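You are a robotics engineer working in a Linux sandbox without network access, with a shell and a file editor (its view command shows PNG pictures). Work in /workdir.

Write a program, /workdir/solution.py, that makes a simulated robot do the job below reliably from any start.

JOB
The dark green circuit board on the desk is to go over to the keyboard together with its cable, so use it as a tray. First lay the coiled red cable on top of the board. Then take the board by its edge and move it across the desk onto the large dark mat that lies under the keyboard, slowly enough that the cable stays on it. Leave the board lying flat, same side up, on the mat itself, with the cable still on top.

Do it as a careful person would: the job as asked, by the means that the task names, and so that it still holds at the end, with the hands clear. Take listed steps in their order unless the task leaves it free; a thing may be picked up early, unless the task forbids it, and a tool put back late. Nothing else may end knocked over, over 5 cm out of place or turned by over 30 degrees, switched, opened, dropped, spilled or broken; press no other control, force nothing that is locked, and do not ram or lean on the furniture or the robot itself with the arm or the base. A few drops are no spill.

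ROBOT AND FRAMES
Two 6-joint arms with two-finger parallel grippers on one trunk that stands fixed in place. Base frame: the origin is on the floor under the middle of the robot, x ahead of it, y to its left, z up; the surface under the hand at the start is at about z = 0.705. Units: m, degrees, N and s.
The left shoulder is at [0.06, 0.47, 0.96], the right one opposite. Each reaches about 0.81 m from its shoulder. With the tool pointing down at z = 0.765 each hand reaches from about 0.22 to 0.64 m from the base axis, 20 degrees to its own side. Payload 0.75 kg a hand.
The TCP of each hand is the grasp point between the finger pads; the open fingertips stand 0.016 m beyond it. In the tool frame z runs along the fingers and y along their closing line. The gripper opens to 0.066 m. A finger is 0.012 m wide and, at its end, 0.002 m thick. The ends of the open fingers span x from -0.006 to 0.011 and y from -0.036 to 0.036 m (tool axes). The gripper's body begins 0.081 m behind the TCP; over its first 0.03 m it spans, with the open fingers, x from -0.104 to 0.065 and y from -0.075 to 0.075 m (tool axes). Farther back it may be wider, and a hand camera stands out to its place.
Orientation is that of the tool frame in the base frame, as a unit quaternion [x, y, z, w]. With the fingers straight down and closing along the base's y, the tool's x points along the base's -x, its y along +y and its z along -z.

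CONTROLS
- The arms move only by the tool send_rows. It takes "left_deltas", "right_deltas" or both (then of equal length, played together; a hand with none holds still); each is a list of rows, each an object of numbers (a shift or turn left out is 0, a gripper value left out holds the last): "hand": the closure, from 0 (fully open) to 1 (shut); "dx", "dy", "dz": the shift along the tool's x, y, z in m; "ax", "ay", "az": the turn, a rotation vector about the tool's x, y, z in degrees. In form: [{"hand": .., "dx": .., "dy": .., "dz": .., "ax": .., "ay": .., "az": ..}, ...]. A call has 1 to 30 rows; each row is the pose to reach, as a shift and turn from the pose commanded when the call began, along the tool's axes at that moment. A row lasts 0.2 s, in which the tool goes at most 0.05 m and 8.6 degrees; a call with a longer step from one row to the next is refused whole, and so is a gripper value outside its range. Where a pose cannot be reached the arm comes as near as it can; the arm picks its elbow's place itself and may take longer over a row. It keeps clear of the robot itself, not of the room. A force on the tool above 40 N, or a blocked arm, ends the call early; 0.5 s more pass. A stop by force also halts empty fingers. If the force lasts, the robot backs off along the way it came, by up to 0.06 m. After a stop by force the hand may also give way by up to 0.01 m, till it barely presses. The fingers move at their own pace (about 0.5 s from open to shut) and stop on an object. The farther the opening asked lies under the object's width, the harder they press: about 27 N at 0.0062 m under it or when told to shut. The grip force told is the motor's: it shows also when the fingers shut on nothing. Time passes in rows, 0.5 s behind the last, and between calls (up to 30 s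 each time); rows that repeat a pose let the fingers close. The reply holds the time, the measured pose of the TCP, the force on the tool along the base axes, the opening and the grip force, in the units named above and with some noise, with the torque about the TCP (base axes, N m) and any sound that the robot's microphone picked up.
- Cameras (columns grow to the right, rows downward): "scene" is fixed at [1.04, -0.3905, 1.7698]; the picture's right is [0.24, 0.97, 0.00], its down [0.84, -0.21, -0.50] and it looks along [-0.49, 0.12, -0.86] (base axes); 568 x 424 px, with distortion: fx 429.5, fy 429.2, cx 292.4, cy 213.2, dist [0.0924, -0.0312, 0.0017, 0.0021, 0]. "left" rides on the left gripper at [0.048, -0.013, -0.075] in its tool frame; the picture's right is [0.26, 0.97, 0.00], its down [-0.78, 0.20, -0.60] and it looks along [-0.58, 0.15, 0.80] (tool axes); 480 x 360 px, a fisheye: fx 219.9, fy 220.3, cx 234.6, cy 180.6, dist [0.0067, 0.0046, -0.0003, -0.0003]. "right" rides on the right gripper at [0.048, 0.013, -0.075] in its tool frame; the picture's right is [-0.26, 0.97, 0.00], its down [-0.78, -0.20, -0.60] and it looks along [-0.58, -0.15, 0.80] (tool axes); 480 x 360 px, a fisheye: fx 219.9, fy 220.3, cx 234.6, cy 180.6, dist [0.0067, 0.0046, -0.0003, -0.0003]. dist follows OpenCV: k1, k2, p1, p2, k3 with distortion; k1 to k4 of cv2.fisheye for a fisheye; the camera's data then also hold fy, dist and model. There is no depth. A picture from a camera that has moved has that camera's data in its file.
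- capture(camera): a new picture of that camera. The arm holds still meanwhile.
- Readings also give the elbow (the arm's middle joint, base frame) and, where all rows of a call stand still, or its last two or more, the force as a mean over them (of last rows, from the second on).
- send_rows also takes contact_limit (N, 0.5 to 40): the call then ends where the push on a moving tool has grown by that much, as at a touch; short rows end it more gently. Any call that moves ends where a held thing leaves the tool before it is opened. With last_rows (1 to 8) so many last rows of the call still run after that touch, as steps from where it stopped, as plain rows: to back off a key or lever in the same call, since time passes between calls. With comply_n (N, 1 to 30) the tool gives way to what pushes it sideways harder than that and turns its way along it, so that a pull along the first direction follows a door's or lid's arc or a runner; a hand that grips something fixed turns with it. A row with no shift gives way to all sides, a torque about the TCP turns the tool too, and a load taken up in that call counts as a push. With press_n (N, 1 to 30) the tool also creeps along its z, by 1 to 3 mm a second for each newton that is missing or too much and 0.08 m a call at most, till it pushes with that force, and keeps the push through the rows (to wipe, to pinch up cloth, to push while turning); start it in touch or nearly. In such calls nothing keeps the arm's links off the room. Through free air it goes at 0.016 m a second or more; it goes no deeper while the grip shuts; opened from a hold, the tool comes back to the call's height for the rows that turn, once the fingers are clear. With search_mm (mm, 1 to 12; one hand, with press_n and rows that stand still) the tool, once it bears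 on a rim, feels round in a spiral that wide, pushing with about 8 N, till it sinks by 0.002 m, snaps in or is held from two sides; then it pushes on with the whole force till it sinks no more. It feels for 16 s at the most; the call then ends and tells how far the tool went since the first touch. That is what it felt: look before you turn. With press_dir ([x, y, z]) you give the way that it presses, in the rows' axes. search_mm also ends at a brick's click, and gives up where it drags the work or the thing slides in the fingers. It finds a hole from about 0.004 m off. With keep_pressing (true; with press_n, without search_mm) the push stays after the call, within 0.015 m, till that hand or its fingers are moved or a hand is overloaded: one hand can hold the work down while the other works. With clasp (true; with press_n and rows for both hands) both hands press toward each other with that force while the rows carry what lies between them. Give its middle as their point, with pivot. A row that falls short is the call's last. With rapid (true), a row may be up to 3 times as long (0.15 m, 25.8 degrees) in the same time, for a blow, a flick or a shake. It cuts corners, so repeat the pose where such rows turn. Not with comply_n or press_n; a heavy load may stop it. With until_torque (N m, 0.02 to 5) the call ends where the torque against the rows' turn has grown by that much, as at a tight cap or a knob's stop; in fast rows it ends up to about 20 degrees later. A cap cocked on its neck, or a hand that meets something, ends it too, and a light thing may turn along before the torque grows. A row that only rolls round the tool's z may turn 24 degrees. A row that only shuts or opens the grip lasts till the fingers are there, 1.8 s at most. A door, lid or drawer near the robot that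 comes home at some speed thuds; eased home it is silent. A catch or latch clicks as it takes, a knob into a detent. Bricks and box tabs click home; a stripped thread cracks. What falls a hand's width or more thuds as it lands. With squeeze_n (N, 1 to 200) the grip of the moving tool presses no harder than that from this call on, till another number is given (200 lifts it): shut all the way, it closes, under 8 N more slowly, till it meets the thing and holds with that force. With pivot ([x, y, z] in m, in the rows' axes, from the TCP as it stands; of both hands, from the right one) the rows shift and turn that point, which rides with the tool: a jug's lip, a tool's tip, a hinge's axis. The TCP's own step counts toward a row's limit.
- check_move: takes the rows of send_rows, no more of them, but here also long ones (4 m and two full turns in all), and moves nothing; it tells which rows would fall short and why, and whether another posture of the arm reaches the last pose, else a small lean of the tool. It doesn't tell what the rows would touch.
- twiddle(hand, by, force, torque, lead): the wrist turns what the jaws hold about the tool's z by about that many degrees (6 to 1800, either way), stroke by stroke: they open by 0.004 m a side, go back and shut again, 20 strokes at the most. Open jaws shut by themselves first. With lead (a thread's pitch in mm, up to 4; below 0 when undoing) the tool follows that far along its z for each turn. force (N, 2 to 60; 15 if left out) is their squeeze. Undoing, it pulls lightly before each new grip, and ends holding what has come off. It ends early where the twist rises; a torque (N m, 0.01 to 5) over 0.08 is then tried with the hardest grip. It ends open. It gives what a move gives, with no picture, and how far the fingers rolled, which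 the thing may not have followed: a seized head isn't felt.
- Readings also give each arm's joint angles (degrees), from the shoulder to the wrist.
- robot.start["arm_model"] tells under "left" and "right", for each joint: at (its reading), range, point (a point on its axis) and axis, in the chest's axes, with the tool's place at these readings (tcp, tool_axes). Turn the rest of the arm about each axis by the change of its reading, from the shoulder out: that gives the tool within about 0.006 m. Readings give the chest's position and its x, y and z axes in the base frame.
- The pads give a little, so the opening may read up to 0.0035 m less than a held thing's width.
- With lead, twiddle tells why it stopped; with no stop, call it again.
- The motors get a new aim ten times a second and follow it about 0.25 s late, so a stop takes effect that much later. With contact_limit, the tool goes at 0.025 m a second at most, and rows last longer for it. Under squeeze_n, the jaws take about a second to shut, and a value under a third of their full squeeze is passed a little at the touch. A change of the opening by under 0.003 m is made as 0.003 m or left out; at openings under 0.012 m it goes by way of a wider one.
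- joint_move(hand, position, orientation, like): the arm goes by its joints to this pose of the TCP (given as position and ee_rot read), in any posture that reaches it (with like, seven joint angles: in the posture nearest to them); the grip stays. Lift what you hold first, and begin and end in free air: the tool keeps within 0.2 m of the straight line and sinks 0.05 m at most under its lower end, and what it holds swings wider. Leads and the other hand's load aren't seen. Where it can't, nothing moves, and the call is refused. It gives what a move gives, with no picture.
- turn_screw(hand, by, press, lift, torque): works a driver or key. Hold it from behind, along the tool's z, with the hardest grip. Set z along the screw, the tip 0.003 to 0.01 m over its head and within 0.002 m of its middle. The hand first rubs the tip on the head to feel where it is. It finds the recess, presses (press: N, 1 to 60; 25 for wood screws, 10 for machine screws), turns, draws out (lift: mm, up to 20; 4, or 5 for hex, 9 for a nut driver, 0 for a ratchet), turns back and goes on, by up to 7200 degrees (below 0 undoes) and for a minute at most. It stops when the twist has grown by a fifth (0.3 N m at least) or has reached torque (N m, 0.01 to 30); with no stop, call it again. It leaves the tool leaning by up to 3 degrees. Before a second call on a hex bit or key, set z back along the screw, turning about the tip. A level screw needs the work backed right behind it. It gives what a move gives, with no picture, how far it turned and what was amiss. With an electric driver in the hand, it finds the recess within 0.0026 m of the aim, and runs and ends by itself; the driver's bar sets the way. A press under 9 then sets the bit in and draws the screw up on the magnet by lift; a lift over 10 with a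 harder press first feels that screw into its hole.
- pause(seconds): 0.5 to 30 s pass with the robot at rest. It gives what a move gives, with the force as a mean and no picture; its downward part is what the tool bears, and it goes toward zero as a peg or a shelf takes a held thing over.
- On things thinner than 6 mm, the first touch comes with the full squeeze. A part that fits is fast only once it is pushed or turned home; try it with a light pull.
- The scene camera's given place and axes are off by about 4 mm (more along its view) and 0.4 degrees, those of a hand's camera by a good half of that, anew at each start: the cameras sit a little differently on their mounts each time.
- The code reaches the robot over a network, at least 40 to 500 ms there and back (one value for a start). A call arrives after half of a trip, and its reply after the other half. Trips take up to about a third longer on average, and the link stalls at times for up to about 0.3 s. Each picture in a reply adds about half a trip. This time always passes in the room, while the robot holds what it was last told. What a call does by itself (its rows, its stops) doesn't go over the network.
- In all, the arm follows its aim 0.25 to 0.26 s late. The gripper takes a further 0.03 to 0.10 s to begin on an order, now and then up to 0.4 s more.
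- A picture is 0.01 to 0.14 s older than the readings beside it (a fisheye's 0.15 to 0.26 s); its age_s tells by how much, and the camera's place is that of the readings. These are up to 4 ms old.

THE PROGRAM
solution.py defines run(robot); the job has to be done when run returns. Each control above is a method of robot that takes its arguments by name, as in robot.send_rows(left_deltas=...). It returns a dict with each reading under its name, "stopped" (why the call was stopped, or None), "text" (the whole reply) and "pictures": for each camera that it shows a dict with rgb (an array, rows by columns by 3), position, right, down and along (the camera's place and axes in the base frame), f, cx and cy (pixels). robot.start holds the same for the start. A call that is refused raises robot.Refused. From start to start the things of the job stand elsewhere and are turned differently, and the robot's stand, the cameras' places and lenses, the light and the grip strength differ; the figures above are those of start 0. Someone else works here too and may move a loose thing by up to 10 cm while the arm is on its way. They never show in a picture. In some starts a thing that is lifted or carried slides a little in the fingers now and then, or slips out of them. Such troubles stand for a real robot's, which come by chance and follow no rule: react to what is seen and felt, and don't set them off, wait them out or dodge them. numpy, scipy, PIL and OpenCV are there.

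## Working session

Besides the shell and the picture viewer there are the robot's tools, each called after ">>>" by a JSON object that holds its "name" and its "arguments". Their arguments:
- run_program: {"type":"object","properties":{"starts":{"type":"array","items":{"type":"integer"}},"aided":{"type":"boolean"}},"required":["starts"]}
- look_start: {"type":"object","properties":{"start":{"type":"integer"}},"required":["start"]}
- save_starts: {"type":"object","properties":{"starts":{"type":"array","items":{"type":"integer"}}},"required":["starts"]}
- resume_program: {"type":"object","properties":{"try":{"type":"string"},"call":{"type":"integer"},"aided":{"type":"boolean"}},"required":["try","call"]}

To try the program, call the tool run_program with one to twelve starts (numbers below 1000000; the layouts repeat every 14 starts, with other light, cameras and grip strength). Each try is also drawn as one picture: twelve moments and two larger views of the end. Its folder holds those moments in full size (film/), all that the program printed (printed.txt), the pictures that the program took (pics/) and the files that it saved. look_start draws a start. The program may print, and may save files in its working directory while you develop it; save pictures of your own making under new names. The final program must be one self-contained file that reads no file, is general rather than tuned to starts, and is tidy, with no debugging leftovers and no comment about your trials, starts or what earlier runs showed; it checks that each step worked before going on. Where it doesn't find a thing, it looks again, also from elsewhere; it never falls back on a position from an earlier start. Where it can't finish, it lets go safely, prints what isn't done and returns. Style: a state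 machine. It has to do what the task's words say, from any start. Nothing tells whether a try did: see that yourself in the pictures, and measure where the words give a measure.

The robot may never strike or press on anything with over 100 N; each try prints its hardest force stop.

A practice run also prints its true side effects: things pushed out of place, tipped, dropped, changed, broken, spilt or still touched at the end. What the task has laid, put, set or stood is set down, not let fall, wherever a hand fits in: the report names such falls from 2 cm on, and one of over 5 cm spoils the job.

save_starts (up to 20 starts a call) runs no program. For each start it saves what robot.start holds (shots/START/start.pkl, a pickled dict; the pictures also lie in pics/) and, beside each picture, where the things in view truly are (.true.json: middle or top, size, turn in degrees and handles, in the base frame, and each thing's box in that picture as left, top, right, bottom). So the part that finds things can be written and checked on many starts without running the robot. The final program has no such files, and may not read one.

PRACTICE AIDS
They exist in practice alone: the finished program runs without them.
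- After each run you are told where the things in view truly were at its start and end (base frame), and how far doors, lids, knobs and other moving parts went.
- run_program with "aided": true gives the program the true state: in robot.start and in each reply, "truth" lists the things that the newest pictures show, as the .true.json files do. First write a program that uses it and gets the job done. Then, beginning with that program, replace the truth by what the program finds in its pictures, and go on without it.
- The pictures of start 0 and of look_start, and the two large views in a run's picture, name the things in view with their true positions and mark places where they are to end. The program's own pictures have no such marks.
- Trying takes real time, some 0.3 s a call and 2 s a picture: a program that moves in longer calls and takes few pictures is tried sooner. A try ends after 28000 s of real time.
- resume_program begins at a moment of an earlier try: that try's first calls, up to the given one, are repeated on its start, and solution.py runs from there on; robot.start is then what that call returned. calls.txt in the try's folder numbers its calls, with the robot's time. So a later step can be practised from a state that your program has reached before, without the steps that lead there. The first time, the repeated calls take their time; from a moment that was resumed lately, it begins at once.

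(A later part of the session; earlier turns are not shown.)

```bash
cd /workdir; cat src/a_geometry.py src/b_vision.py
```

```text
"""Lay the coiled cable on the circuit board, then carry the board onto the desk mat.

The board is held by the upright metal bracket along its short edge. Its small bright
parts serve as landmarks: they give its pose and calibrate the arms and their cameras.
"""
import itertools

import cv2
import numpy as np
from scipy import ndimage
from scipy.optimize import least_squares
from scipy.spatial.transform import Rotation

MM = 0.001
X, Y, Z = np.eye(3)

# The workplace. A handlebar overhangs the desk's left end; its place is given from the
# mat's front left corner.
DESK_HEIGHT = 0.705
WORK_AREA = (0.16, 0.82, -0.50, 0.66)
MAT_THICKNESS = 2 * MM
KEY_HEIGHT = 22 * MM
KEYBOARD_RIM = 40 * MM
HANDLEBAR_END = np.array([0.28, 0.465, 0.12])
HANDLEBAR_RADIUS = 20 * MM
DECK_FRONT, DECK_TOP = 0.175, 0.835
TRAVEL_HEIGHT = 0.885

# The board's frame: origin under its middle, y toward the bracket, z up.
BOARD_HALF = np.array([62, 83]) * MM
BOARD_RIM = np.array([(x, y, 0) for x in np.linspace(-1, 1, 5) for y in np.linspace(-1, 1, 7)
                      if max(abs(x), abs(y)) == 1]) * (*BOARD_HALF, 0)
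BRACKET_Y = 82.2 * MM
BRACKET_HEIGHT = 18 * MM
SPECK_HEIGHT = 2.6 * MM
SPECKS = np.array([
    (5.3, 54.3), (-11.4, 53.2), (6.3, 48.1), (-49.2, 42.6), (-33.5, 41.0), (8.8, 34.0),
    (-30.4, 32.4), (-32.8, 22.5), (16.8, 13.4), (-48.2, 12.4), (-45.4, 10.0), (26.2, 5.9),
    (33.2, 5.0), (37.5, -8.1), (-22.1, -13.5), (-27.7, -16.4), (27.2, -17.8), (41.3, -18.2),
    (44.9, -23.4), (-45.0, -32.5), (4.0, -33.1), (53.6, -35.4), (-11.6, -41.6), (14.6, -41.9),
    (45.5, -42.0), (39.5, -43.4), (40.7, -49.1), (8.4, -49.5), (-49.3, -50.0), (-25.9, -53.3),
    (27.2, -72.0), (16.9, -63.1)]) * MM
CAPACITORS = np.array([(-36, 60.5), (-24, 64.5), (0, 64.5), (12, 60.5), (36, 60.5),
                       (48, 64.5)]) * MM
CONNECTORS = np.array([(-19, -76, 21, -68), (-40, 44, -19, 53)]) * MM

# The cable's frame: origin under the middle of its coil, x toward the plugs, z up.
COIL_RADIUS = 28.5 * MM
COIL_MID_HEIGHT = 5.5 * MM
PLUG_REACH = 78 * MM

# The hand, in the tool frame.
FULL_GAP = 66 * MM
WRIST_LENGTH = 0.2
EASY_REACH, FULL_REACH = 0.54, 0.592
TIP = np.array([4, 0, 16]) * MM
TIP_HALF_WIDTH = 6 * MM
FINGER_HULL = np.array([
    (14, -2, 19), (14, 5, 19), (-7, -2, 17), (-7, 5, 17), (18, -2, -30), (23, 30, -28),
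    (26, 46, -40), (26, 46, -70), (22, -2, -70), (-24, -2, -40), (-24, 46, -40),
    (-30, -2, -80), (-30, 46, -80)]) * MM
BODY_CORNERS = np.array(list(itertools.product((-104, 65), (-75, 75), (-81,)))) * MM
HAND_POINTS = np.array(
    list(itertools.product(np.linspace(-104, 65, 7), np.linspace(-75, 75, 5), (-81, -110, -140)))
    + list(itertools.product((-25, 25), (-65, 0, 65), (-45,))) + [(0, -35, 16), (0, 35, 16)]) * MM


# ---------------------------------------------------------------- geometry

def turn(vector):
    """Rotation matrix of a rotation vector in radians."""
    return cv2.Rodrigues(np.asarray(vector, float))[0]


def turn_vector(matrix):
    return Rotation.from_matrix(matrix).as_rotvec()


def wrap(angle):
    return (angle + np.pi) % (2 * np.pi) - np.pi


def heading(vector):
    return np.arctan2(vector[1], vector[0])


class Pose:
    """A place p and axes R."""

    def __init__(self, p=(0, 0, 0), R=np.eye(3)):
        self.p, self.R = np.array(p, float), np.array(R, float)

    @staticmethod
    def level(x, y, z, yaw):
        return Pose((x, y, z), turn(Z * yaw))

    def __mul__(self, other):
        return Pose(self.at(other.p), self.R @ other.R)

    def at(self, points):
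        return np.asarray(points) @ self.R.T + self.p

    def inverse(self):
        return Pose(-self.R.T @ self.p, self.R.T)

    def raised(self, height):
        return Pose(self.p + Z * height, self.R)

    def nudged(self, step):
        """The pose after a shift and turn along its own axes."""
        return self * Pose(step[:3], turn(step[3:]))

    def step_to(self, other):
        relative = self.inverse() * other
        return np.r_[relative.p, turn_vector(relative.R)]

    @property
    def yaw(self):
        """The turn about the vertical, for upright things and for hands pointing down."""
        (a, b), (c, d) = self.R[:2, :2]
        return np.arctan2(c - b, a + d) if self.R[2, 2] > 0 else np.arctan2(-c - b, d - a)

    @property
    def tilt(self):
        return np.arccos(min(1.0, abs(self.R[2, 2])))


def hand_down(yaw, lean=0.0, roll=0.0):
    """Tool axes with the fingers down; lean is about their closing line, roll across it."""
    return turn(Z * yaw) @ np.diag([-1.0, 1.0, -1.0]) @ turn(Y * lean) @ turn(X * roll)


def between(start, goal, swing, share):
    """The pose part of the way from start to goal, swinging about the vertical by swing."""
    rest = turn_vector(turn(-Z * swing) @ goal.R @ start.R.T)
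    return Pose(start.p + share * (goal.p - start.p),
                turn(Z * swing * share) @ turn(rest * share) @ start.R)


class Grid:
    """A raster on the plane z = 0 of a frame; rows run along x and columns along y."""

    def __init__(self, area, cell, frame=Pose()):
        self.cell, self.frame = cell, frame
        self.corner = np.array(area[::2])
        self.shape = tuple(int(round(n)) + 1 for n in (np.array(area[1::2]) - self.corner) / cell)

    def place(self, index):
        return self.corner + np.asarray(index) * self.cell

    def index(self, xy):
        return (np.asarray(xy) - self.corner) / self.cell

    def places(self):
        return self.place(np.moveaxis(np.indices(self.shape), 0, -1))

    def points(self):
        return self.frame.at(np.pad(self.places(), ((0, 0), (0, 0), (0, 1))))

    def read(self, raster, xy):
        return ndimage.map_coordinates(raster, np.moveaxis(self.index(xy), -1, 0), order=1)


def square(centre, half):
    return (centre[0] - half, centre[0] + half, centre[1] - half, centre[1] + half)


# ---------------------------------------------------------------- pictures

def camera_pose(picture):
    axes = np.stack([picture[name] for name in ("right", "down", "along")], axis=1)
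    return Pose(picture["position"], Rotation.from_matrix(axes).as_matrix())


class View:
    """A picture with the pose of its camera and the mask of its usable pixels."""

    def __init__(self, picture, camera):
        self.picture, self.camera = picture, camera
        self.rgb = picture["rgb"].astype(np.float32)
        self.fisheye = picture.get("model") == "fisheye"
        height, width = self.rgb.shape[:2]
        self.usable = np.full((height, width), 0 if self.fisheye else 1, np.uint8)
        if self.fisheye:
            cv2.circle(self.usable, (width // 2, height // 2), int(0.48 * width), 1, -1)

    def hide_fingers(self, hand, gap):
        for side in (1, -1):
            hull = self.pixels(hand.at((FINGER_HULL + Y * gap / 2) * (1, side, 1)))
            cv2.fillConvexPoly(self.usable, cv2.convexHull(hull.astype(np.int32)), 0)

    def pixels(self, points):
        x, y, z = np.moveaxis(self.camera.inverse().at(points), -1, 0)
        lens, k = self.picture, self.picture["dist"]
        if self.fisheye:
            radius = np.hypot(x, y) + 1e-12
            angle = np.arctan2(radius, z)
            scale = angle * np.polyval([k[3], k[2], k[1], k[0], 1], angle ** 2) / radius
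            u, v = x * scale, y * scale
        else:
            x, y = x / np.maximum(z, 0.01), y / np.maximum(z, 0.01)
            r2 = np.minimum(x * x + y * y, 1.5)
            scale = np.polyval([k[4], k[1], k[0], 1], r2)
            u = x * scale + 2 * k[2] * x * y + k[3] * (r2 + 2 * x * x)
            v = y * scale + k[2] * (r2 + 2 * y * y) + 2 * k[3] * x * y
        return np.stack([lens["f"] * u + lens["cx"], lens["fy"] * v + lens["cy"]], axis=-1)

    def flatten(self, grid):
        """The picture as it lies on the grid, and which cells it shows."""
        pixels = self.pixels(grid.points()).astype(np.float32)
        pixels_per_cell = self.picture["f"] * grid.cell / abs(self.camera.p[2] - grid.frame.p[2])
        rgb = blur(self.rgb, 0.35 * pixels_per_cell) if pixels_per_cell > 1.3 else self.rgb
        flat = cv2.remap(rgb, pixels, None, cv2.INTER_CUBIC, borderMode=cv2.BORDER_REPLICATE)
        return flat.clip(0, 255), cv2.remap(self.usable, pixels, None, cv2.INTER_NEAREST) > 0


def blur(raster, sigma):
    return cv2.GaussianBlur(np.asarray(raster, np.float32), (0, 0), sigma)


def median(raster, size):
    return cv2.medianBlur(raster.clip(0, 255).astype(np.uint8), size).astype(np.float32)


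def correlate(raster, kernel):
    return cv2.filter2D(np.asarray(raster, np.float32), -1, np.asarray(kernel, np.float32),
                        borderType=cv2.BORDER_CONSTANT)


def tints(rgb):
    """Warmth (red against blue) and redness (high on red, low on wood and on grey)."""
    red, green, blue = np.moveaxis(np.log(rgb + 8), -1, 0)
    return red - blue, red - 2 * green + blue


def woodiness(rgb):
    warmth, redness = tints(rgb)
    return np.clip((warmth - 0.05) / 0.25, 0, 1) * np.clip((0.5 - redness) / 0.15, 0, 1)


# ---------------------------------------------------------------- finding the board

def board_stencils(yaw, cell):
    """Rasters of the board's inside, the band round it and its bright parts."""
    half = cell * int(0.125 / cell)
    x, y = np.moveaxis(Grid(square((0, 0), half), cell / 3).places() @ turn(Z * yaw)[:2, :2], -1, 0)
    outside = np.maximum(abs(x) - BOARD_HALF[0], abs(y) - BOARD_HALF[1])
    bright = np.zeros(x.shape, np.float32)
    for x0, y0, x1, y1 in CONNECTORS:
        bright += (x0 < x) & (x < x1) & (y0 < y) & (y < y1)
    for spots, radius in ((CAPACITORS, 3 * MM), (SPECKS, 1.3 * MM)):
        for spot in spots:
            bright += (x - spot[0]) ** 2 + (y - spot[1]) ** 2 < radius ** 2
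    layers = (outside < -4 * MM, (2 * MM < outside) & (outside < 18 * MM), blur(bright, 3))
    return [blur(layer, 1.2)[::3, ::3] for layer in layers]


STENCIL_CELL = 3 * MM
STENCILS = [(yaw, board_stencils(yaw, STENCIL_CELL)) for yaw in np.radians(range(0, 360, 6))]


def board_candidates(view, desk, area=WORK_AREA, count=4):
    """Likely (score, pose) of the board, by its outline on wood and its bright parts."""
    grid = Grid(area, STENCIL_CELL, Pose(Z * (desk + 4 * MM)))
    rgb, seen = view.flatten(grid)
    wood = (woodiness(rgb) - 0.5) * seen
    bright = (rgb[..., 1] - median(rgb[..., 1], 9)).clip(0, 60) * seen * (wood < 0.3)
    bright = blur(bright, 0.7)
    best, best_yaw = np.full(grid.shape, -1.0), np.zeros(grid.shape)
    for yaw, (inside, band, parts) in STENCILS:
        size = inside.sum()
        parts = (parts - (parts * inside).sum() / size) * inside
        spread = correlate(bright ** 2, inside) - correlate(bright, inside) ** 2 / size
        pattern = correlate(bright, parts) / np.sqrt((spread.clip(0) + size) * (parts ** 2).sum())
        score = pattern + 0.5 * correlate(wood, band / band.sum() - inside / size)
        best_yaw[score > best] = yaw
        best = np.maximum(best, score)
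    peaks = np.argwhere(best == ndimage.maximum_filter(best, 9))
    peaks = sorted(map(tuple, peaks), key=lambda peak: -best[peak])[:count]
    return [(best[peak], Pose.level(*grid.place(peak), desk, best_yaw[peak])) for peak in peaks]


def bright_specks(view, board):
    """Small bright spots in the board's plane: their grid, their places and the cells seen."""
    grid = Grid((-0.08, 0.08, -0.1, 0.085), 0.5 * MM, board * Pose(Z * SPECK_HEIGHT))
    rgb, seen = view.flatten(grid)
    response = blur(rgb[..., 1], 1.8) - blur(rgb[..., 1], 4)
    bare = (median(255 * woodiness(rgb), 21) < 128) & (blur(tints(rgb)[1], 2) < 0.3)
    peaks = (response == ndimage.maximum_filter(response, 7)) & (response > 2) & seen & bare
    peaks[[0, -1]] = peaks[:, [0, -1]] = False
    strongest = np.sort(response[peaks])[::-1]
    if len(strongest) > 15:
        peaks &= response > 0.3 * strongest[15]
    i, j = np.nonzero(peaks)

    def vertex(before, after):
        return 0.5 * (before - after) / (before - 2 * response[i, j] + after - 1e-6)

    index = np.c_[i + vertex(response[i - 1, j], response[i + 1, j]),
                  j + vertex(response[i, j - 1], response[i, j + 1])]
    return grid, grid.place(index), (seen & bare).astype(np.float32)


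def align_specks(grid, found):
    """The model's specks, turned, scaled and shifted a little to cover the found ones."""
    empty = np.ones(grid.shape, bool)
    empty[tuple(grid.index(found).round().astype(int).T)] = False
    reach = 28
    near = np.exp(-(ndimage.distance_transform_edt(empty) * grid.cell / (2 * MM)) ** 2)
    near = np.pad(near, reach)
    best, aligned = -1.0, SPECKS
    for yaw, scale in itertools.product(np.radians(np.arange(-9, 9.1, 1.5)), (0.95, 1.0, 1.05)):
        model = scale * SPECKS @ turn(Z * yaw)[:2, :2].T
        votes = sum(near[i:i + 2 * reach + 1, j:j + 2 * reach + 1]
                    for i, j in grid.index(model).round().astype(int))
        if votes.max() > best:
            shift = np.array(np.unravel_index(votes.argmax(), votes.shape)) - reach
            best, aligned = votes.max(), model + shift * grid.cell
    return aligned


def fit_board(view, guess):
    """The board's pose near the guess and its information matrix, or None if it isn't there."""
    landmarks = np.c_[SPECKS, np.full(len(SPECKS), SPECK_HEIGHT)]
    stay = 1 / np.array([0.05, 0.05, 0.01, 0.06, 0.06, 0.3])
    step = np.zeros(6)
    for attempt, gate in enumerate(np.array([3, 2.5, 1.8, 1.3]) * MM):
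        grid, found, seen = bright_specks(view, guess.nudged(step))
        if len(found) < 8:
            return None
        expected = SPECKS if attempt else align_specks(grid, found)
        distances = np.linalg.norm(expected[:, None] - found[None], axis=2)
        nearest = distances.argmin(axis=1)
        mutual = distances.argmin(axis=0)[nearest] == np.arange(len(SPECKS))
        matched = mutual & (distances.min(axis=1) < gate)
        if matched.sum() < 7:
            return None
        pixels = view.pixels(grid.frame.at(np.pad(found[nearest[matched]], ((0, 0), (0, 1)))))

        def misfit(step):
            errors = view.pixels(guess.nudged(step).at(landmarks[matched])) - pixels
            return np.r_[errors.ravel() / 0.25, step * stay]

        fit = least_squares(misfit, step, loss="soft_l1", x_scale=0.01)
        step = fit.x
    visible = (grid.read(seen, SPECKS) > 0.5).sum()
    if matched.sum() < max(9, 0.5 * visible) or np.median(abs(fit.fun[:-6])) > 1.4:
        return None
    return guess.nudged(step), fit.jac[:-6].T @ fit.jac[:-6]


# ---------------------------------------------------------------- finding the cable

def find_cable(view, support, area=WORK_AREA):
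    """(contrast, pose) of the red coil lying at the height support, or None."""
    grid = Grid(area, 2 * MM, Pose(Z * (support + COIL_MID_HEIGHT)))
    rgb, seen = view.flatten(grid)
    red = tints(rgb)[1].clip(0.1, 0.7) * seen
    radius = np.linalg.norm(Grid(square((0, 0), 50 * MM), grid.cell).places(), axis=2)
    wall = abs(radius - COIL_RADIUS) < 4 * MM
    beside = (abs(radius - COIL_RADIUS) > 8 * MM) & (radius < 48 * MM)
    shown = correlate(seen, wall / wall.sum())
    contrast = (correlate(red, wall / wall.sum()) / shown.clip(0.45)
                - correlate(red, beside) / correlate(seen, beside).clip(1)) * (shown > 0.3)
    if contrast.max() < 0.1:
        return None
    centre = grid.place(np.unravel_index(contrast.argmax(), grid.shape))

    grid = Grid(square(centre, 0.1), MM, grid.frame)
    rgb, seen = view.flatten(grid)
    red = np.clip((tints(rgb)[1] - 0.25) / 0.25, 0, 1) * seen
    angles = np.radians(range(0, 360, 5))
    spokes = np.c_[np.cos(angles), np.sin(angles)]
    radii = COIL_RADIUS + np.arange(-9, 10) * MM
    for _ in range(4):
        rays = centre + spokes[:, None] * radii[:, None]
        profile = grid.read(red, rays)
        clear = grid.read(seen.astype(np.float32), rays).min(axis=1) > 0.5
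        width = profile.sum(axis=1)
        good = clear & (width > 1.5) & (width > 0.6 * np.percentile(width, 85))
        if good.sum() < 15:
            return None
        bulge = (profile[good] @ radii) / width[good] - COIL_RADIUS
        terms = np.c_[spokes[good], np.ones(good.sum())]
        centre = centre + np.linalg.solve(terms.T @ terms + np.diag([0.1, 0.1, 2]),
                                          terms.T @ bulge)[:2]
    plugs = grid.read(red, centre + spokes[:, None] * (np.arange(42, 70) * MM)[:, None]).sum(axis=1)
    side = spokes[ndimage.uniform_filter1d(plugs, 9, mode="wrap").argmax()]
    plugs = (plugs * (spokes @ side > 0.7)).clip(0, 10)
    yaw = heading(plugs @ spokes)
    return contrast.max(), Pose.level(*centre, support, yaw)
```

```bash
cd /workdir; cat src/c_map.py src/d_arm.py
```

```text
# ---------------------------------------------------------------- the desk and its mat

def outline(board):
    """Points round the board's edge, on the plane of the desk."""
    return board.at(BOARD_RIM)[:, :2]


def disc(radius):
    return cv2.getStructuringElement(cv2.MORPH_ELLIPSE, (2 * radius + 1, 2 * radius + 1))


def opened(mask, radius):
    return cv2.morphologyEx(mask.astype(np.uint8), cv2.MORPH_OPEN, disc(radius)) > 0


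def largest_patch(mask):
    labels, count = ndimage.label(mask)
    return labels == 1 + np.bincount(labels.ravel(), minlength=2)[1:].argmax() if count else mask


class DeskMap:
    """Where the mat lies, which part of it the keyboard covers, and where the desk ends."""

    def __init__(self):
        self.grid = Grid(WORK_AREA, 2 * MM)
        self.warmth = np.full(self.grid.shape, np.nan)
        self.grooves = np.zeros(self.grid.shape)
        self.mat_depth = self.keyboard_distance = self.corner = None

    def update(self, views, desk, board):
        """Take in new pictures; what the board hides keeps its earlier values."""
        on_board = abs(board.inverse().at(self.grid.points())[..., :2]) < BOARD_HALF + 22 * MM
        uncovered = ~on_board.all(axis=-1)
        warmth, grooves = np.full((2, *self.grid.shape), np.nan)
        for view in views:
            rgb, seen = view.flatten(Grid(WORK_AREA, self.grid.cell, Pose(Z * desk)))
            tint = median(128 + 128 * tints(blur(rgb, 1))[0], 7) / 128 - 1
            warmth = np.fmin(warmth, np.where(seen & uncovered, tint, np.nan))
            rgb, seen = view.flatten(Grid(WORK_AREA, self.grid.cell, Pose(Z * (desk + KEY_HEIGHT))))
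            light = 40 * np.log(rgb.mean(axis=2) + 8)
            dips = (median(light, 11) - light).clip(0, 16) / 40 * seen * (woodiness(rgb) < 0.5)
            dips = blur(dips, 5) / blur(seen, 5).clip(0.5)
            grooves = np.fmax(grooves, np.where(seen & uncovered, dips, np.nan))
        self.warmth = np.where(np.isnan(warmth), self.warmth, warmth)
        self.grooves = np.where(np.isnan(grooves), self.grooves, grooves)
        return self.segment()

    def segment(self):
        cool = largest_patch(opened(self.warmth < -0.1, 5))
        if cool.sum() * self.grid.cell ** 2 < 0.03:
            return False
        mat = opened(self.warmth < np.median(self.warmth[cool]) + 0.14, 5)
        mat = ndimage.binary_fill_holes(largest_patch(mat))
        keys = opened(mat & (self.grooves > 0.045), 7)
        if not keys.any():
            return False
        distance = ndimage.distance_transform_edt
        self.mat_depth = (distance(np.pad(mat, 1))[1:-1, 1:-1] - distance(~mat)) * self.grid.cell
        self.keyboard_distance = distance(~keys) * self.grid.cell - KEYBOARD_RIM
        wood = opened(self.warmth > 0.3, 5)
        border = self.grid.place(np.argwhere(mat & (distance(~wood) < 6)))
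        if not len(border):
            return False
        side = np.percentile(border[:, 1], 80)
        self.corner = np.array([border[abs(border[:, 1] - side) < 0.015, 0].min(), side])
        return True

    def mat_margin(self, board):
        """How far the board stays inside the mat's edge; negative where it sticks out."""
        return self.grid.read(self.mat_depth, outline(board)).min()

    def keyboard_margin(self, board):
        return self.grid.read(self.keyboard_distance, outline(board)).min()

    def off_mat(self, board):
        return self.grid.read(self.mat_depth, outline(board)).max() < -5 * MM

    def front_margin(self, board):
        return outline(board)[:, 0].min() - self.corner[0]

    def headroom(self, hand):
        """The room between the hand and the desk, the robot's own deck and the handlebar."""
        points = hand.at(HAND_POINTS)
        from_bar = points - np.r_[self.corner + HANDLEBAR_END[:2], DESK_HEIGHT + HANDLEBAR_END[2]]
        from_bar[:, 1] = from_bar[:, 1].clip(max=0)
        from_deck = np.maximum(points[:, 0] - DECK_FRONT, points[:, 2] - DECK_TOP)
        return min(np.sqrt((from_bar ** 2).sum(axis=1).min()) - HANDLEBAR_RADIUS, from_deck.min(),
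                   hand.at(BODY_CORNERS)[:, 2].min() - DESK_HEIGHT - KEY_HEIGHT)


# ---------------------------------------------------------------- the arms

class Setback(Exception):
    """A step did not work out."""


class Arm:
    """One arm, moved in true poses: joint offsets and joint friction are made up for."""

    JOINTS = [0, 1, 3, 4, 5, 6]
    SAG = np.radians([0, -0.42, 0, 0, 0, 0])
    FRICTION = np.radians([0.15, 0.92, 0.33, 0.1, 0.22, 0.25])
    DEAD_BAND = np.radians(0.06)

    def __init__(self, robot, name):
        self.robot, self.name = robot, name
        model = robot.start["arm_model"][name]
        chest = Pose(robot.start["chest position"], np.transpose(robot.start["chest axes"]))
        self.zero = np.radians(model["at"])[self.JOINTS]
        self.limits = np.radians(model["range"])[self.JOINTS]
        self.pivots = chest.at(model["point"])[self.JOINTS]
        self.axes = (model["axis"] @ chest.R.T)[self.JOINTS]
        self.axes /= np.linalg.norm(self.axes, axis=1, keepdims=True)
        tool_axes = Rotation.from_matrix(np.transpose(model["tool_axes"])).as_matrix()
        self.tool = chest * Pose(model["tcp"], tool_axes)
        self.shoulder = self.pivots[1]
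        self.mount = self.tool.inverse() * camera_pose(robot.start["pictures"][name])
        self.errors = np.zeros(12)
        self.lead = np.array([self.SAG - self.FRICTION, self.SAG + self.FRICTION])
        self.parked = False
        self.take_readings(robot.start)
        self.aim_here()

    def forward(self, joints, with_jacobian=False):
        R, shift = np.eye(3), np.zeros(3)
        axes, pivots = np.empty((2, 6, 3))
        for k, angle in enumerate(joints - self.zero):
            axes[k], pivots[k] = R @ self.axes[k], R @ self.pivots[k] + shift
            R = R @ turn(self.axes[k] * angle)
            shift = pivots[k] - R @ self.pivots[k]
        hand = Pose(shift, R) * self.tool
        if with_jacobian:
            return hand, np.vstack([np.cross(axes, hand.p - pivots).T, axes.T])
        return hand

    def inverse(self, goal, joints):
        """The joint angles near the given ones that reach the goal, or None."""
        for _ in range(15):
            hand, jacobian = self.forward(joints, with_jacobian=True)
            error = np.r_[goal.p - hand.p, turn_vector(goal.R @ hand.R.T)]
            if abs(error).max() < 2e-5:
                return joints
            step = np.linalg.solve(jacobian.T @ jacobian + 1e-7 * np.eye(6), jacobian.T @ error)
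            joints = joints + step / max(1.0, abs(step).max() / 0.3)
        return None

    def joints_at(self, read_pose):
        joints = self.inverse(read_pose, self.joints)
        return self.joints if joints is None else joints

    def take_readings(self, reply):
        self.read_pose = Pose(reply[self.name + "_position"],
                              Rotation.from_quat(reply[self.name + "_ee_rot"]).as_matrix())
        self.joints = np.radians(reply[self.name + "_joint angles"])[self.JOINTS]
        self.joints = self.joints_at(self.read_pose)
        self.gap = reply[self.name + "_finger_gap"]

    def aim_here(self):
        self.aim, self.command = self.read_pose, self.joints

    @property
    def true_joints(self):
        return self.joints + self.errors[:6]

    @property
    def hand(self):
        return self.forward(self.true_joints)

    def camera(self, joints, errors):
        return self.forward(joints + errors[:6]).nudged(errors[6:]) * self.mount

    def view(self, picture):
        """The picture as a View, and the joint readings at which it was taken."""
        read_hand = camera_pose(picture) * self.mount.inverse()
        joints = self.joints_at(read_hand)
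        view = View(picture, self.camera(joints, self.errors))
        view.hide_fingers(self.forward(joints + self.errors[:6]), self.gap)
        return view, joints

    def look(self):
        return self.view(self.robot.capture(camera=self.name)["pictures"][self.name])

    def posture(self, hand):
        """The wrist's distance and bearing from the shoulder, and the hand's twist."""
        wrist = hand.p - WRIST_LENGTH * hand.R[:, 2] - self.shoulder
        return np.sqrt(wrist @ wrist), heading(wrist), wrap(hand.yaw - heading(wrist))

    def line(self, start, goal, stride=25 * MM):
        """Poses, one for each row, on the straight way from start to goal."""
        swing = sum(self.posture(goal)[1:]) - sum(self.posture(start)[1:])
        rest = np.linalg.norm(turn_vector(turn(-Z * swing) @ goal.R @ start.R.T))
        rows = int(max(np.linalg.norm(goal.p - start.p) / stride, (abs(swing) + rest) / 0.087)) + 1
        return [between(start, goal, swing, row / rows) for row in range(1, rows + 1)]

    def solve(self, poses, joints):
        """The joint angles along the poses, or None if the arm can't follow them."""
        path = []
        for pose in poses:
            before, joints = joints, self.inverse(pose, joints)
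            if (joints is None or abs(joints - before).max() > 0.45
                    or (joints < self.limits[:, 0] + 0.1).any()
                    or (joints > self.limits[:, 1] - 0.1).any()):
                return None
            path.append(joints)
        return path

    def can_follow(self, poses):
        return self.solve(self.line(self.hand, poses[0]) + poses[1:], self.true_joints) is not None

    def send(self, aims, gap=None):
        rows = []
        for aim in aims:
            step = self.aim.step_to(aim)
            row = dict(zip(("dx", "dy", "dz", "ax", "ay", "az"),
                           map(float, np.r_[step[:3], np.degrees(step[3:])])))
            if gap is not None:
                row["hand"] = float(np.clip(1 - gap / FULL_GAP, 0, 1))
            rows.append(row)
        reply = self.robot.send_rows(**{self.name + "_deltas": rows})
        self.take_readings(reply)
        self.aim = aims[-1]
        if reply["stopped"]:
            self.aim_here()
            raise Setback(f"the {self.name} arm was stopped: {reply['stopped']}")

    def follow(self, poses, gap=None, free=True):
        """Pass through the poses; in free air, learn how far each joint trails its command."""
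        path = self.solve(poses, self.true_joints)
        if path is None:
            raise Setback(f"the {self.name} arm can't reach that far")
        self.parked = False
        reached, command, rising = self.joints, self.command, np.full(6, -1)
        commands = []
        for wanted in path - self.errors[:6]:
            moving = abs(wanted - reached) > self.DEAD_BAND
            rising = np.where(moving, wanted > reached, rising)
            command = np.where(moving, wanted + self.lead[rising, range(6)], command)
            reached = np.where(moving, wanted, reached)
            commands.append(command)
        commands += [command] * 2
        for part in np.array_split(commands, -(-len(commands) // 30)):
            self.send([self.forward(joints) for joints in part], gap)
            self.command = part[-1]
        if free:
            for k in np.flatnonzero(rising >= 0):
                usual = self.SAG[k] + self.FRICTION[k] * (2 * rising[k] - 1)
                lead = self.lead[rising[k], k] + 0.6 * (reached[k] - self.joints[k])
                self.lead[rising[k], k] = np.clip(lead, usual - 0.015, usual + 0.015)

    def move(self, goal, gap=None, stride=25 * MM, free=True):
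        self.follow(self.line(self.hand, goal, stride), gap, free)

    def miss(self, goal):
        """How far the fingertips are from where the goal has them."""
        return self.hand.at(TIP) - goal.at(TIP)

    def settle(self, goal, tolerance=1.2 * MM):
        for _ in range(3):
            if np.linalg.norm(self.miss(goal)) < tolerance:
                return
            self.move(goal)

    def set_gap(self, gap):
        self.send([self.aim] * 3, gap)

    def rise(self, height):
        """Straight up to at least that height."""
        hand = self.hand
        if hand.p[2] < height - 0.01:
            self.move(hand.raised(height - hand.p[2]), stride=15 * MM)

    def looking_at(self, point, distance, twist=0.0, tilt=0.0):
        """A pose within easy reach that points the hand at a place on the desk."""
        bearing = heading(point - self.shoulder)
        for tilt in np.arange(tilt, 0.9, 0.05):
            R = turn(Z * bearing) @ turn(-Y * tilt) @ hand_down(twist)
            hand = Pose(point - distance * R[:, 2], R)
            hand = hand.raised(max(0.0, TRAVEL_HEIGHT - hand.p[2]))
            if self.posture(hand)[0] < EASY_REACH + 0.015:
                break
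        return hand


class Estimator:
    """A Kalman filter over the arms' errors, the desk's height and the board's pose."""

    ARM_SPREAD = np.r_[np.radians([1, 1, 1.2, 3, 3, 3]), [2 * MM] * 3, np.radians([0.25] * 3)]
    SIGHTING_SPREAD = np.r_[[0.5 * MM] * 3, np.radians([0.15] * 3)]
    DESK, BOARD = 24, slice(25, 31)

    def __init__(self, arms):
        self.slots = {arm: slice(12 * k, 12 * k + 12) for k, arm in enumerate(arms)}
        self.mean = np.r_[np.zeros(24), DESK_HEIGHT, np.zeros(6)]
        self.covariance = np.diag(np.r_[self.ARM_SPREAD, self.ARM_SPREAD, 3 * MM, np.ones(6)] ** 2)
        self.board_known = False

    @property
    def desk(self):
        return self.mean[self.DESK]

    def board(self, state):
        x, y, lift, roll, pitch, yaw = state[self.BOARD]
        return Pose((x, y, state[self.DESK] + lift), turn(Z * yaw) @ turn((roll, pitch, 0)))

    def forget_board(self):
        self.board_known = False

    def sight(self, arm, joints, seen, information, on_wood):
        """Take in a sighting of the board; gives its pose, or None if it doesn't lie flat."""
        in_camera = arm.camera(joints, arm.errors).inverse() * seen
        noise = np.linalg.inv(information + np.eye(6)) + np.diag(self.SIGHTING_SPREAD ** 2)

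        def misfit(state):
            camera = arm.camera(joints, state[self.slots[arm]])
            return in_camera.step_to(camera.inverse() * self.board(state))

        if not (self.board_known and self.correct(self.mean, self.covariance, misfit, noise)):
            lift, tilt = (0.0, 0.001) if on_wood else (MAT_THICKNESS / 2, 0.01)
            mean, covariance = self.mean.copy(), self.covariance.copy()
            mean[self.BOARD] = (*seen.p[:2], lift, 0, 0, seen.yaw)
            covariance[self.BOARD] = covariance[:, self.BOARD] = 0
            covariance[self.BOARD, self.BOARD] = np.diag([0.3, 0.3, lift + 1e-4, tilt, tilt, 1]) ** 2
            self.board_known = self.correct(mean, covariance, misfit, noise)
        return self.board(self.mean) if self.board_known else None

    def correct(self, prior, covariance, misfit, noise):
        state = prior
        for _ in range(3):
            error = misfit(state)
            slopes = np.transpose([misfit(state + step) - error
                                   for step in 1e-6 * np.eye(len(state))]) / 1e-6
            surprise = error + slopes @ (prior - state)
            weight = np.linalg.inv(slopes @ covariance @ slopes.T + noise)
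            gain = covariance @ slopes.T @ weight
            state = prior - gain @ surprise
        if surprise @ weight @ surprise > 35:
            return False
        covariance = covariance - gain @ slopes @ covariance
        self.mean, self.covariance = state, (covariance + covariance.T) / 2
        for arm, slot in self.slots.items():
            arm.errors = state[slot]
        return True
```

```bash
cd /workdir; cat src/e_plan.py
```

```text
# ---------------------------------------------------------------- planning

CABLE_GAP = 28 * MM
BRACKET_GAP = 14 * MM
CARRY_HEIGHT = 13 * MM
CABLE_HOVER = 30 * MM
LEANS = np.radians([0, -10, 10, -20, 20, -30])

# Places for the cable in the board's frame: clear of the bracket and of the tall parts.
CABLE_SEATS = [(0.0, Pose.level(0, 10 * MM, 5 * MM, -np.pi / 2)),
               (1.5, Pose.level(0, -28 * MM, 5 * MM, np.pi / 2))]


def pinch(point, depth, gap, yaw, lean, roll=0.0):
    """The hand with its lowest fingertip at the point's height and its jaws round the point."""
    R = hand_down(yaw, lean, roll)
    dip = TIP_HALF_WIDTH * abs(np.sin(lean)) + gap / 2 * abs(np.sin(roll))
    middle = point + Z * (dip - depth * R[2, 2])
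    return Pose(middle - R @ (TIP - Z * depth), R)


def cable_grips():
    """(cost, hand in the cable's frame): across the coil's wall, away from strap and leads."""
    for angle, flip, lean in itertools.product(np.radians(range(65, 201, 15)), (0, np.pi), LEANS):
        point = np.array([COIL_RADIUS * np.cos(angle), COIL_RADIUS * np.sin(angle), 2 * MM])
        cost = ((angle - 1.4) / 1.5) ** 2 + (lean / 0.2) ** 2
        yield cost, pinch(point, 3 * MM, CABLE_GAP, angle - np.pi / 2 + flip, lean)


def bracket_grips(rolls=(0,), offsets=(0,)):
    """(cost, hand in the board's frame): across the bracket along the board's edge."""
    for flip, lean, roll, offset in itertools.product((0, np.pi), LEANS, np.radians(rolls), offsets):
        cost = (lean / 0.25) ** 2 + (roll / 0.2) ** 2 + (offset / 0.03) ** 2
        point = np.array([offset, BRACKET_Y, 3.5 * MM])
        yield cost, pinch(point, 6 * MM, BRACKET_GAP, flip, lean, roll)


def lies_on(cable, board):
    """Whether the cable lies well within the board and leaves the bracket free."""
    cable = board.inverse() * cable
    plugs = cable.at(X * PLUG_REACH)
    return (abs(cable.p[0]) < 30 * MM and -50 * MM < cable.p[1] < 30 * MM
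            and abs(plugs[0]) < BOARD_HALF[0] and -BOARD_HALF[1] - 0.01 < plugs[1] < 68 * MM)


class Planner:
    """Chooses the arm, the grip and the way for each of the two things."""

    def __init__(self, arms, desk_map):
        self.arms, self.map = arms, desk_map

    def strain(self, arm, hand):
        """How awkward a pose is for the arm; infinite where it is ruled out."""
        reach, _, twist = arm.posture(hand)
        if reach > FULL_REACH or abs(twist) > 2.8:
            return np.inf
        room = self.map.headroom(hand)
        if room < -5 * MM:
            return np.inf
        return ((max(0, reach - EASY_REACH) / 0.02) ** 2 + (twist / 2) ** 2
                + (max(0, 0.03 - room) / 0.012) ** 2)

    def holds(self, arm, thing, grips):
        """(cost, grip) for those of the grips that the arm can take on the thing."""
        rated = [(cost + self.strain(arm, thing * grip), grip) for cost, grip in grips]
        return [hold for hold in rated if hold[0] < np.inf]

    def passable(self, arm, hands):
        above = hands[0].raised(TRAVEL_HEIGHT - hands[0].p[2])
        return (all(self.strain(arm, hand) < np.inf for hand in hands)
                and arm.can_follow([above] + arm.line(above, hands[0]) + hands[1:]))

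    def cable_way(self, cable, board):
        """(arm, grip, seat on the board) for bringing the cable over."""
        options = []
        for arm in self.arms:
            for cost, grip in self.holds(arm, cable, cable_grips()):
                outer_finger = (cable * grip).at(TIP) * 1.8 - cable.p * 0.8
                spare = (abs(board.inverse().at(outer_finger)[:2]) - BOARD_HALF).max()
                cost += 3 * (abs(spare) < 0.015) + 2 * arm.parked
                for seat_cost, seat in CABLE_SEATS:
                    strain = self.strain(arm, board * seat * grip)
                    options.append((cost + seat_cost + strain, arm, grip, seat))
        for cost, arm, grip, seat in sorted(options, key=lambda option: option[0])[:40]:
            start, end = (cable * grip).raised(CABLE_HOVER), (board * seat * grip).raised(CABLE_HOVER)
            if cost < np.inf and self.passable(arm, [start] + arm.line(start, end)):
                return arm, grip, seat
        raise Setback("no arm reaches both the cable and the board")

    def places(self, desk, step, area):
        for xy in Grid(area, step).places().reshape(-1, 2):
            for yaw in np.radians(range(0, 360, 15)):
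                yield Pose.level(*xy, desk, yaw)

    def mat_places(self, desk):
        """(cost, pose) of the best places on the free mat."""
        front, side = self.map.corner
        room = np.minimum(self.map.mat_depth, self.map.keyboard_distance)
        rated = []
        for board in self.places(desk + MAT_THICKNESS, 0.01, (front, front + 0.4, side - 0.35, side)):
            if room[tuple(self.map.grid.index(board.p[:2]).astype(int).clip(
                    0, np.subtract(room.shape, 1)))] > BOARD_HALF[0] + 0.01:
                margin = self.map.grid.read(room, outline(board)).min()
                if margin > 0.012:
                    rated.append(((max(0, 0.03 - margin) / 0.006) ** 2, board))
        return sorted(rated, key=lambda place: place[0])[:400]

    def relay_places(self, desk, taker):
        """(cost, pose) of places on the way from which the other arm can take the board on."""
        front = self.map.corner[0]
        grips, rated = list(bracket_grips()), []
        for board in self.places(desk + MAT_THICKNESS / 2, 0.025,
                                 (front + 0.08, front + 0.18, -0.1, 0.175)):
            if self.map.front_margin(board) > 0.015 and self.map.keyboard_margin(board) > 0.02:
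                holds = self.holds(taker, board, grips)
                if holds:
                    cost = min(cost for cost, _ in holds) + (not self.map.off_mat(board))
                    rated.append((cost, board))
        return sorted(rated, key=lambda place: place[0])[:400]

    @staticmethod
    def swing(arm, start, end):
        return sum(arm.posture(end)[1:]) - sum(arm.posture(start)[1:])

    @staticmethod
    def route(start, end, swing, turning):
        """Slow steps of the board; it turns only over the given share of the way."""
        knots = [(0, 0), (turning[0], 0), (turning[1], 1), (1, 1)]
        length, route = np.linalg.norm(end.p - start.p), [start]
        for before, after in zip(knots, knots[1:]):
            shift, turned = np.subtract(after, before)
            rows = int(np.ceil((shift * length + turned * abs(swing) * BRACKET_Y) / (10 * MM)))
            rows = max(rows, int(np.ceil(turned * abs(swing) / 0.07)))
            for along, round_ in np.linspace(before, after, rows + 1)[1:]:
                route.append(Pose.level(*(start.p + along * (end.p - start.p)),
                                        start.yaw + round_ * swing))
        return route

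    def carry_way(self, arm, board, places):
        """(cost, arm, grip, route) of the best way for this arm to one of the places."""
        options = []
        for hold_cost, grip in self.holds(arm, board, bracket_grips()):
            for place_cost, place in places:
                cost = hold_cost + place_cost + self.strain(arm, place * grip)
                if cost < np.inf:
                    swing = self.swing(arm, board * grip, place * grip)
                    options.append((cost + (swing / 2.5) ** 2, grip, place, swing))
        least_room = min(self.map.keyboard_margin(board), 0.01)
        for cost, grip, place, swing in sorted(options, key=lambda option: option[0])[:300:3]:
            for turning in ((0.2, 0.75), (0.0, 0.6), (0.45, 0.85), (0.0, 1.0)):
                route = self.route(board, place, swing, turning)
                if (min(map(self.map.keyboard_margin, route)) >= least_room - MM
                        and self.passable(arm, [step * grip for step in route])):
                    return cost, arm, grip, route
        return None

    def slide_way(self, arm, board):
        """A way to draw a far board nearer, with a slanted grip that doesn't lift it."""
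        toward = np.array([self.map.corner[0] + 0.15, np.clip(board.p[1], 0.15, 0.3), board.p[2]])
        shift = toward - board.p
        place = Pose(board.p + shift * min(1.0, 0.14 / np.linalg.norm(shift)), board.R)
        route = self.route(board, place, 0.0, (0.0, 1.0))
        grips = bracket_grips(rolls=range(-35, 36, 5), offsets=np.array([-45, -22, 0, 22, 45]) * MM)
        for cost, grip in sorted(self.holds(arm, board, grips), key=lambda hold: hold[0])[:40]:
            if self.passable(arm, [step * grip for step in route]):
                return cost, arm, grip, route
        return None

    def board_way(self, board, desk):
        """(arm, grip, route, lift) for the board's next leg toward the mat."""
        left, right = self.arms
        places = self.mat_places(desk)
        if not places:
            raise Setback("no free place is seen on the mat")
        ways = [way for way in (self.carry_way(arm, board, places) for arm in self.arms) if way]
        if not any(arm is right or cost < 6 for cost, arm, _, _ in ways):
            relay = self.carry_way(left, board, self.relay_places(desk, right))
            if relay:
                ways.append((relay[0] + 4, *relay[1:]))
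        if ways:
            return (*min(ways, key=lambda way: way[0])[1:], CARRY_HEIGHT)
        way = self.slide_way(left, board)
        if way is None:
            raise Setback("no arm reaches the board's bracket")
        return (*way[1:], 0.0)
```

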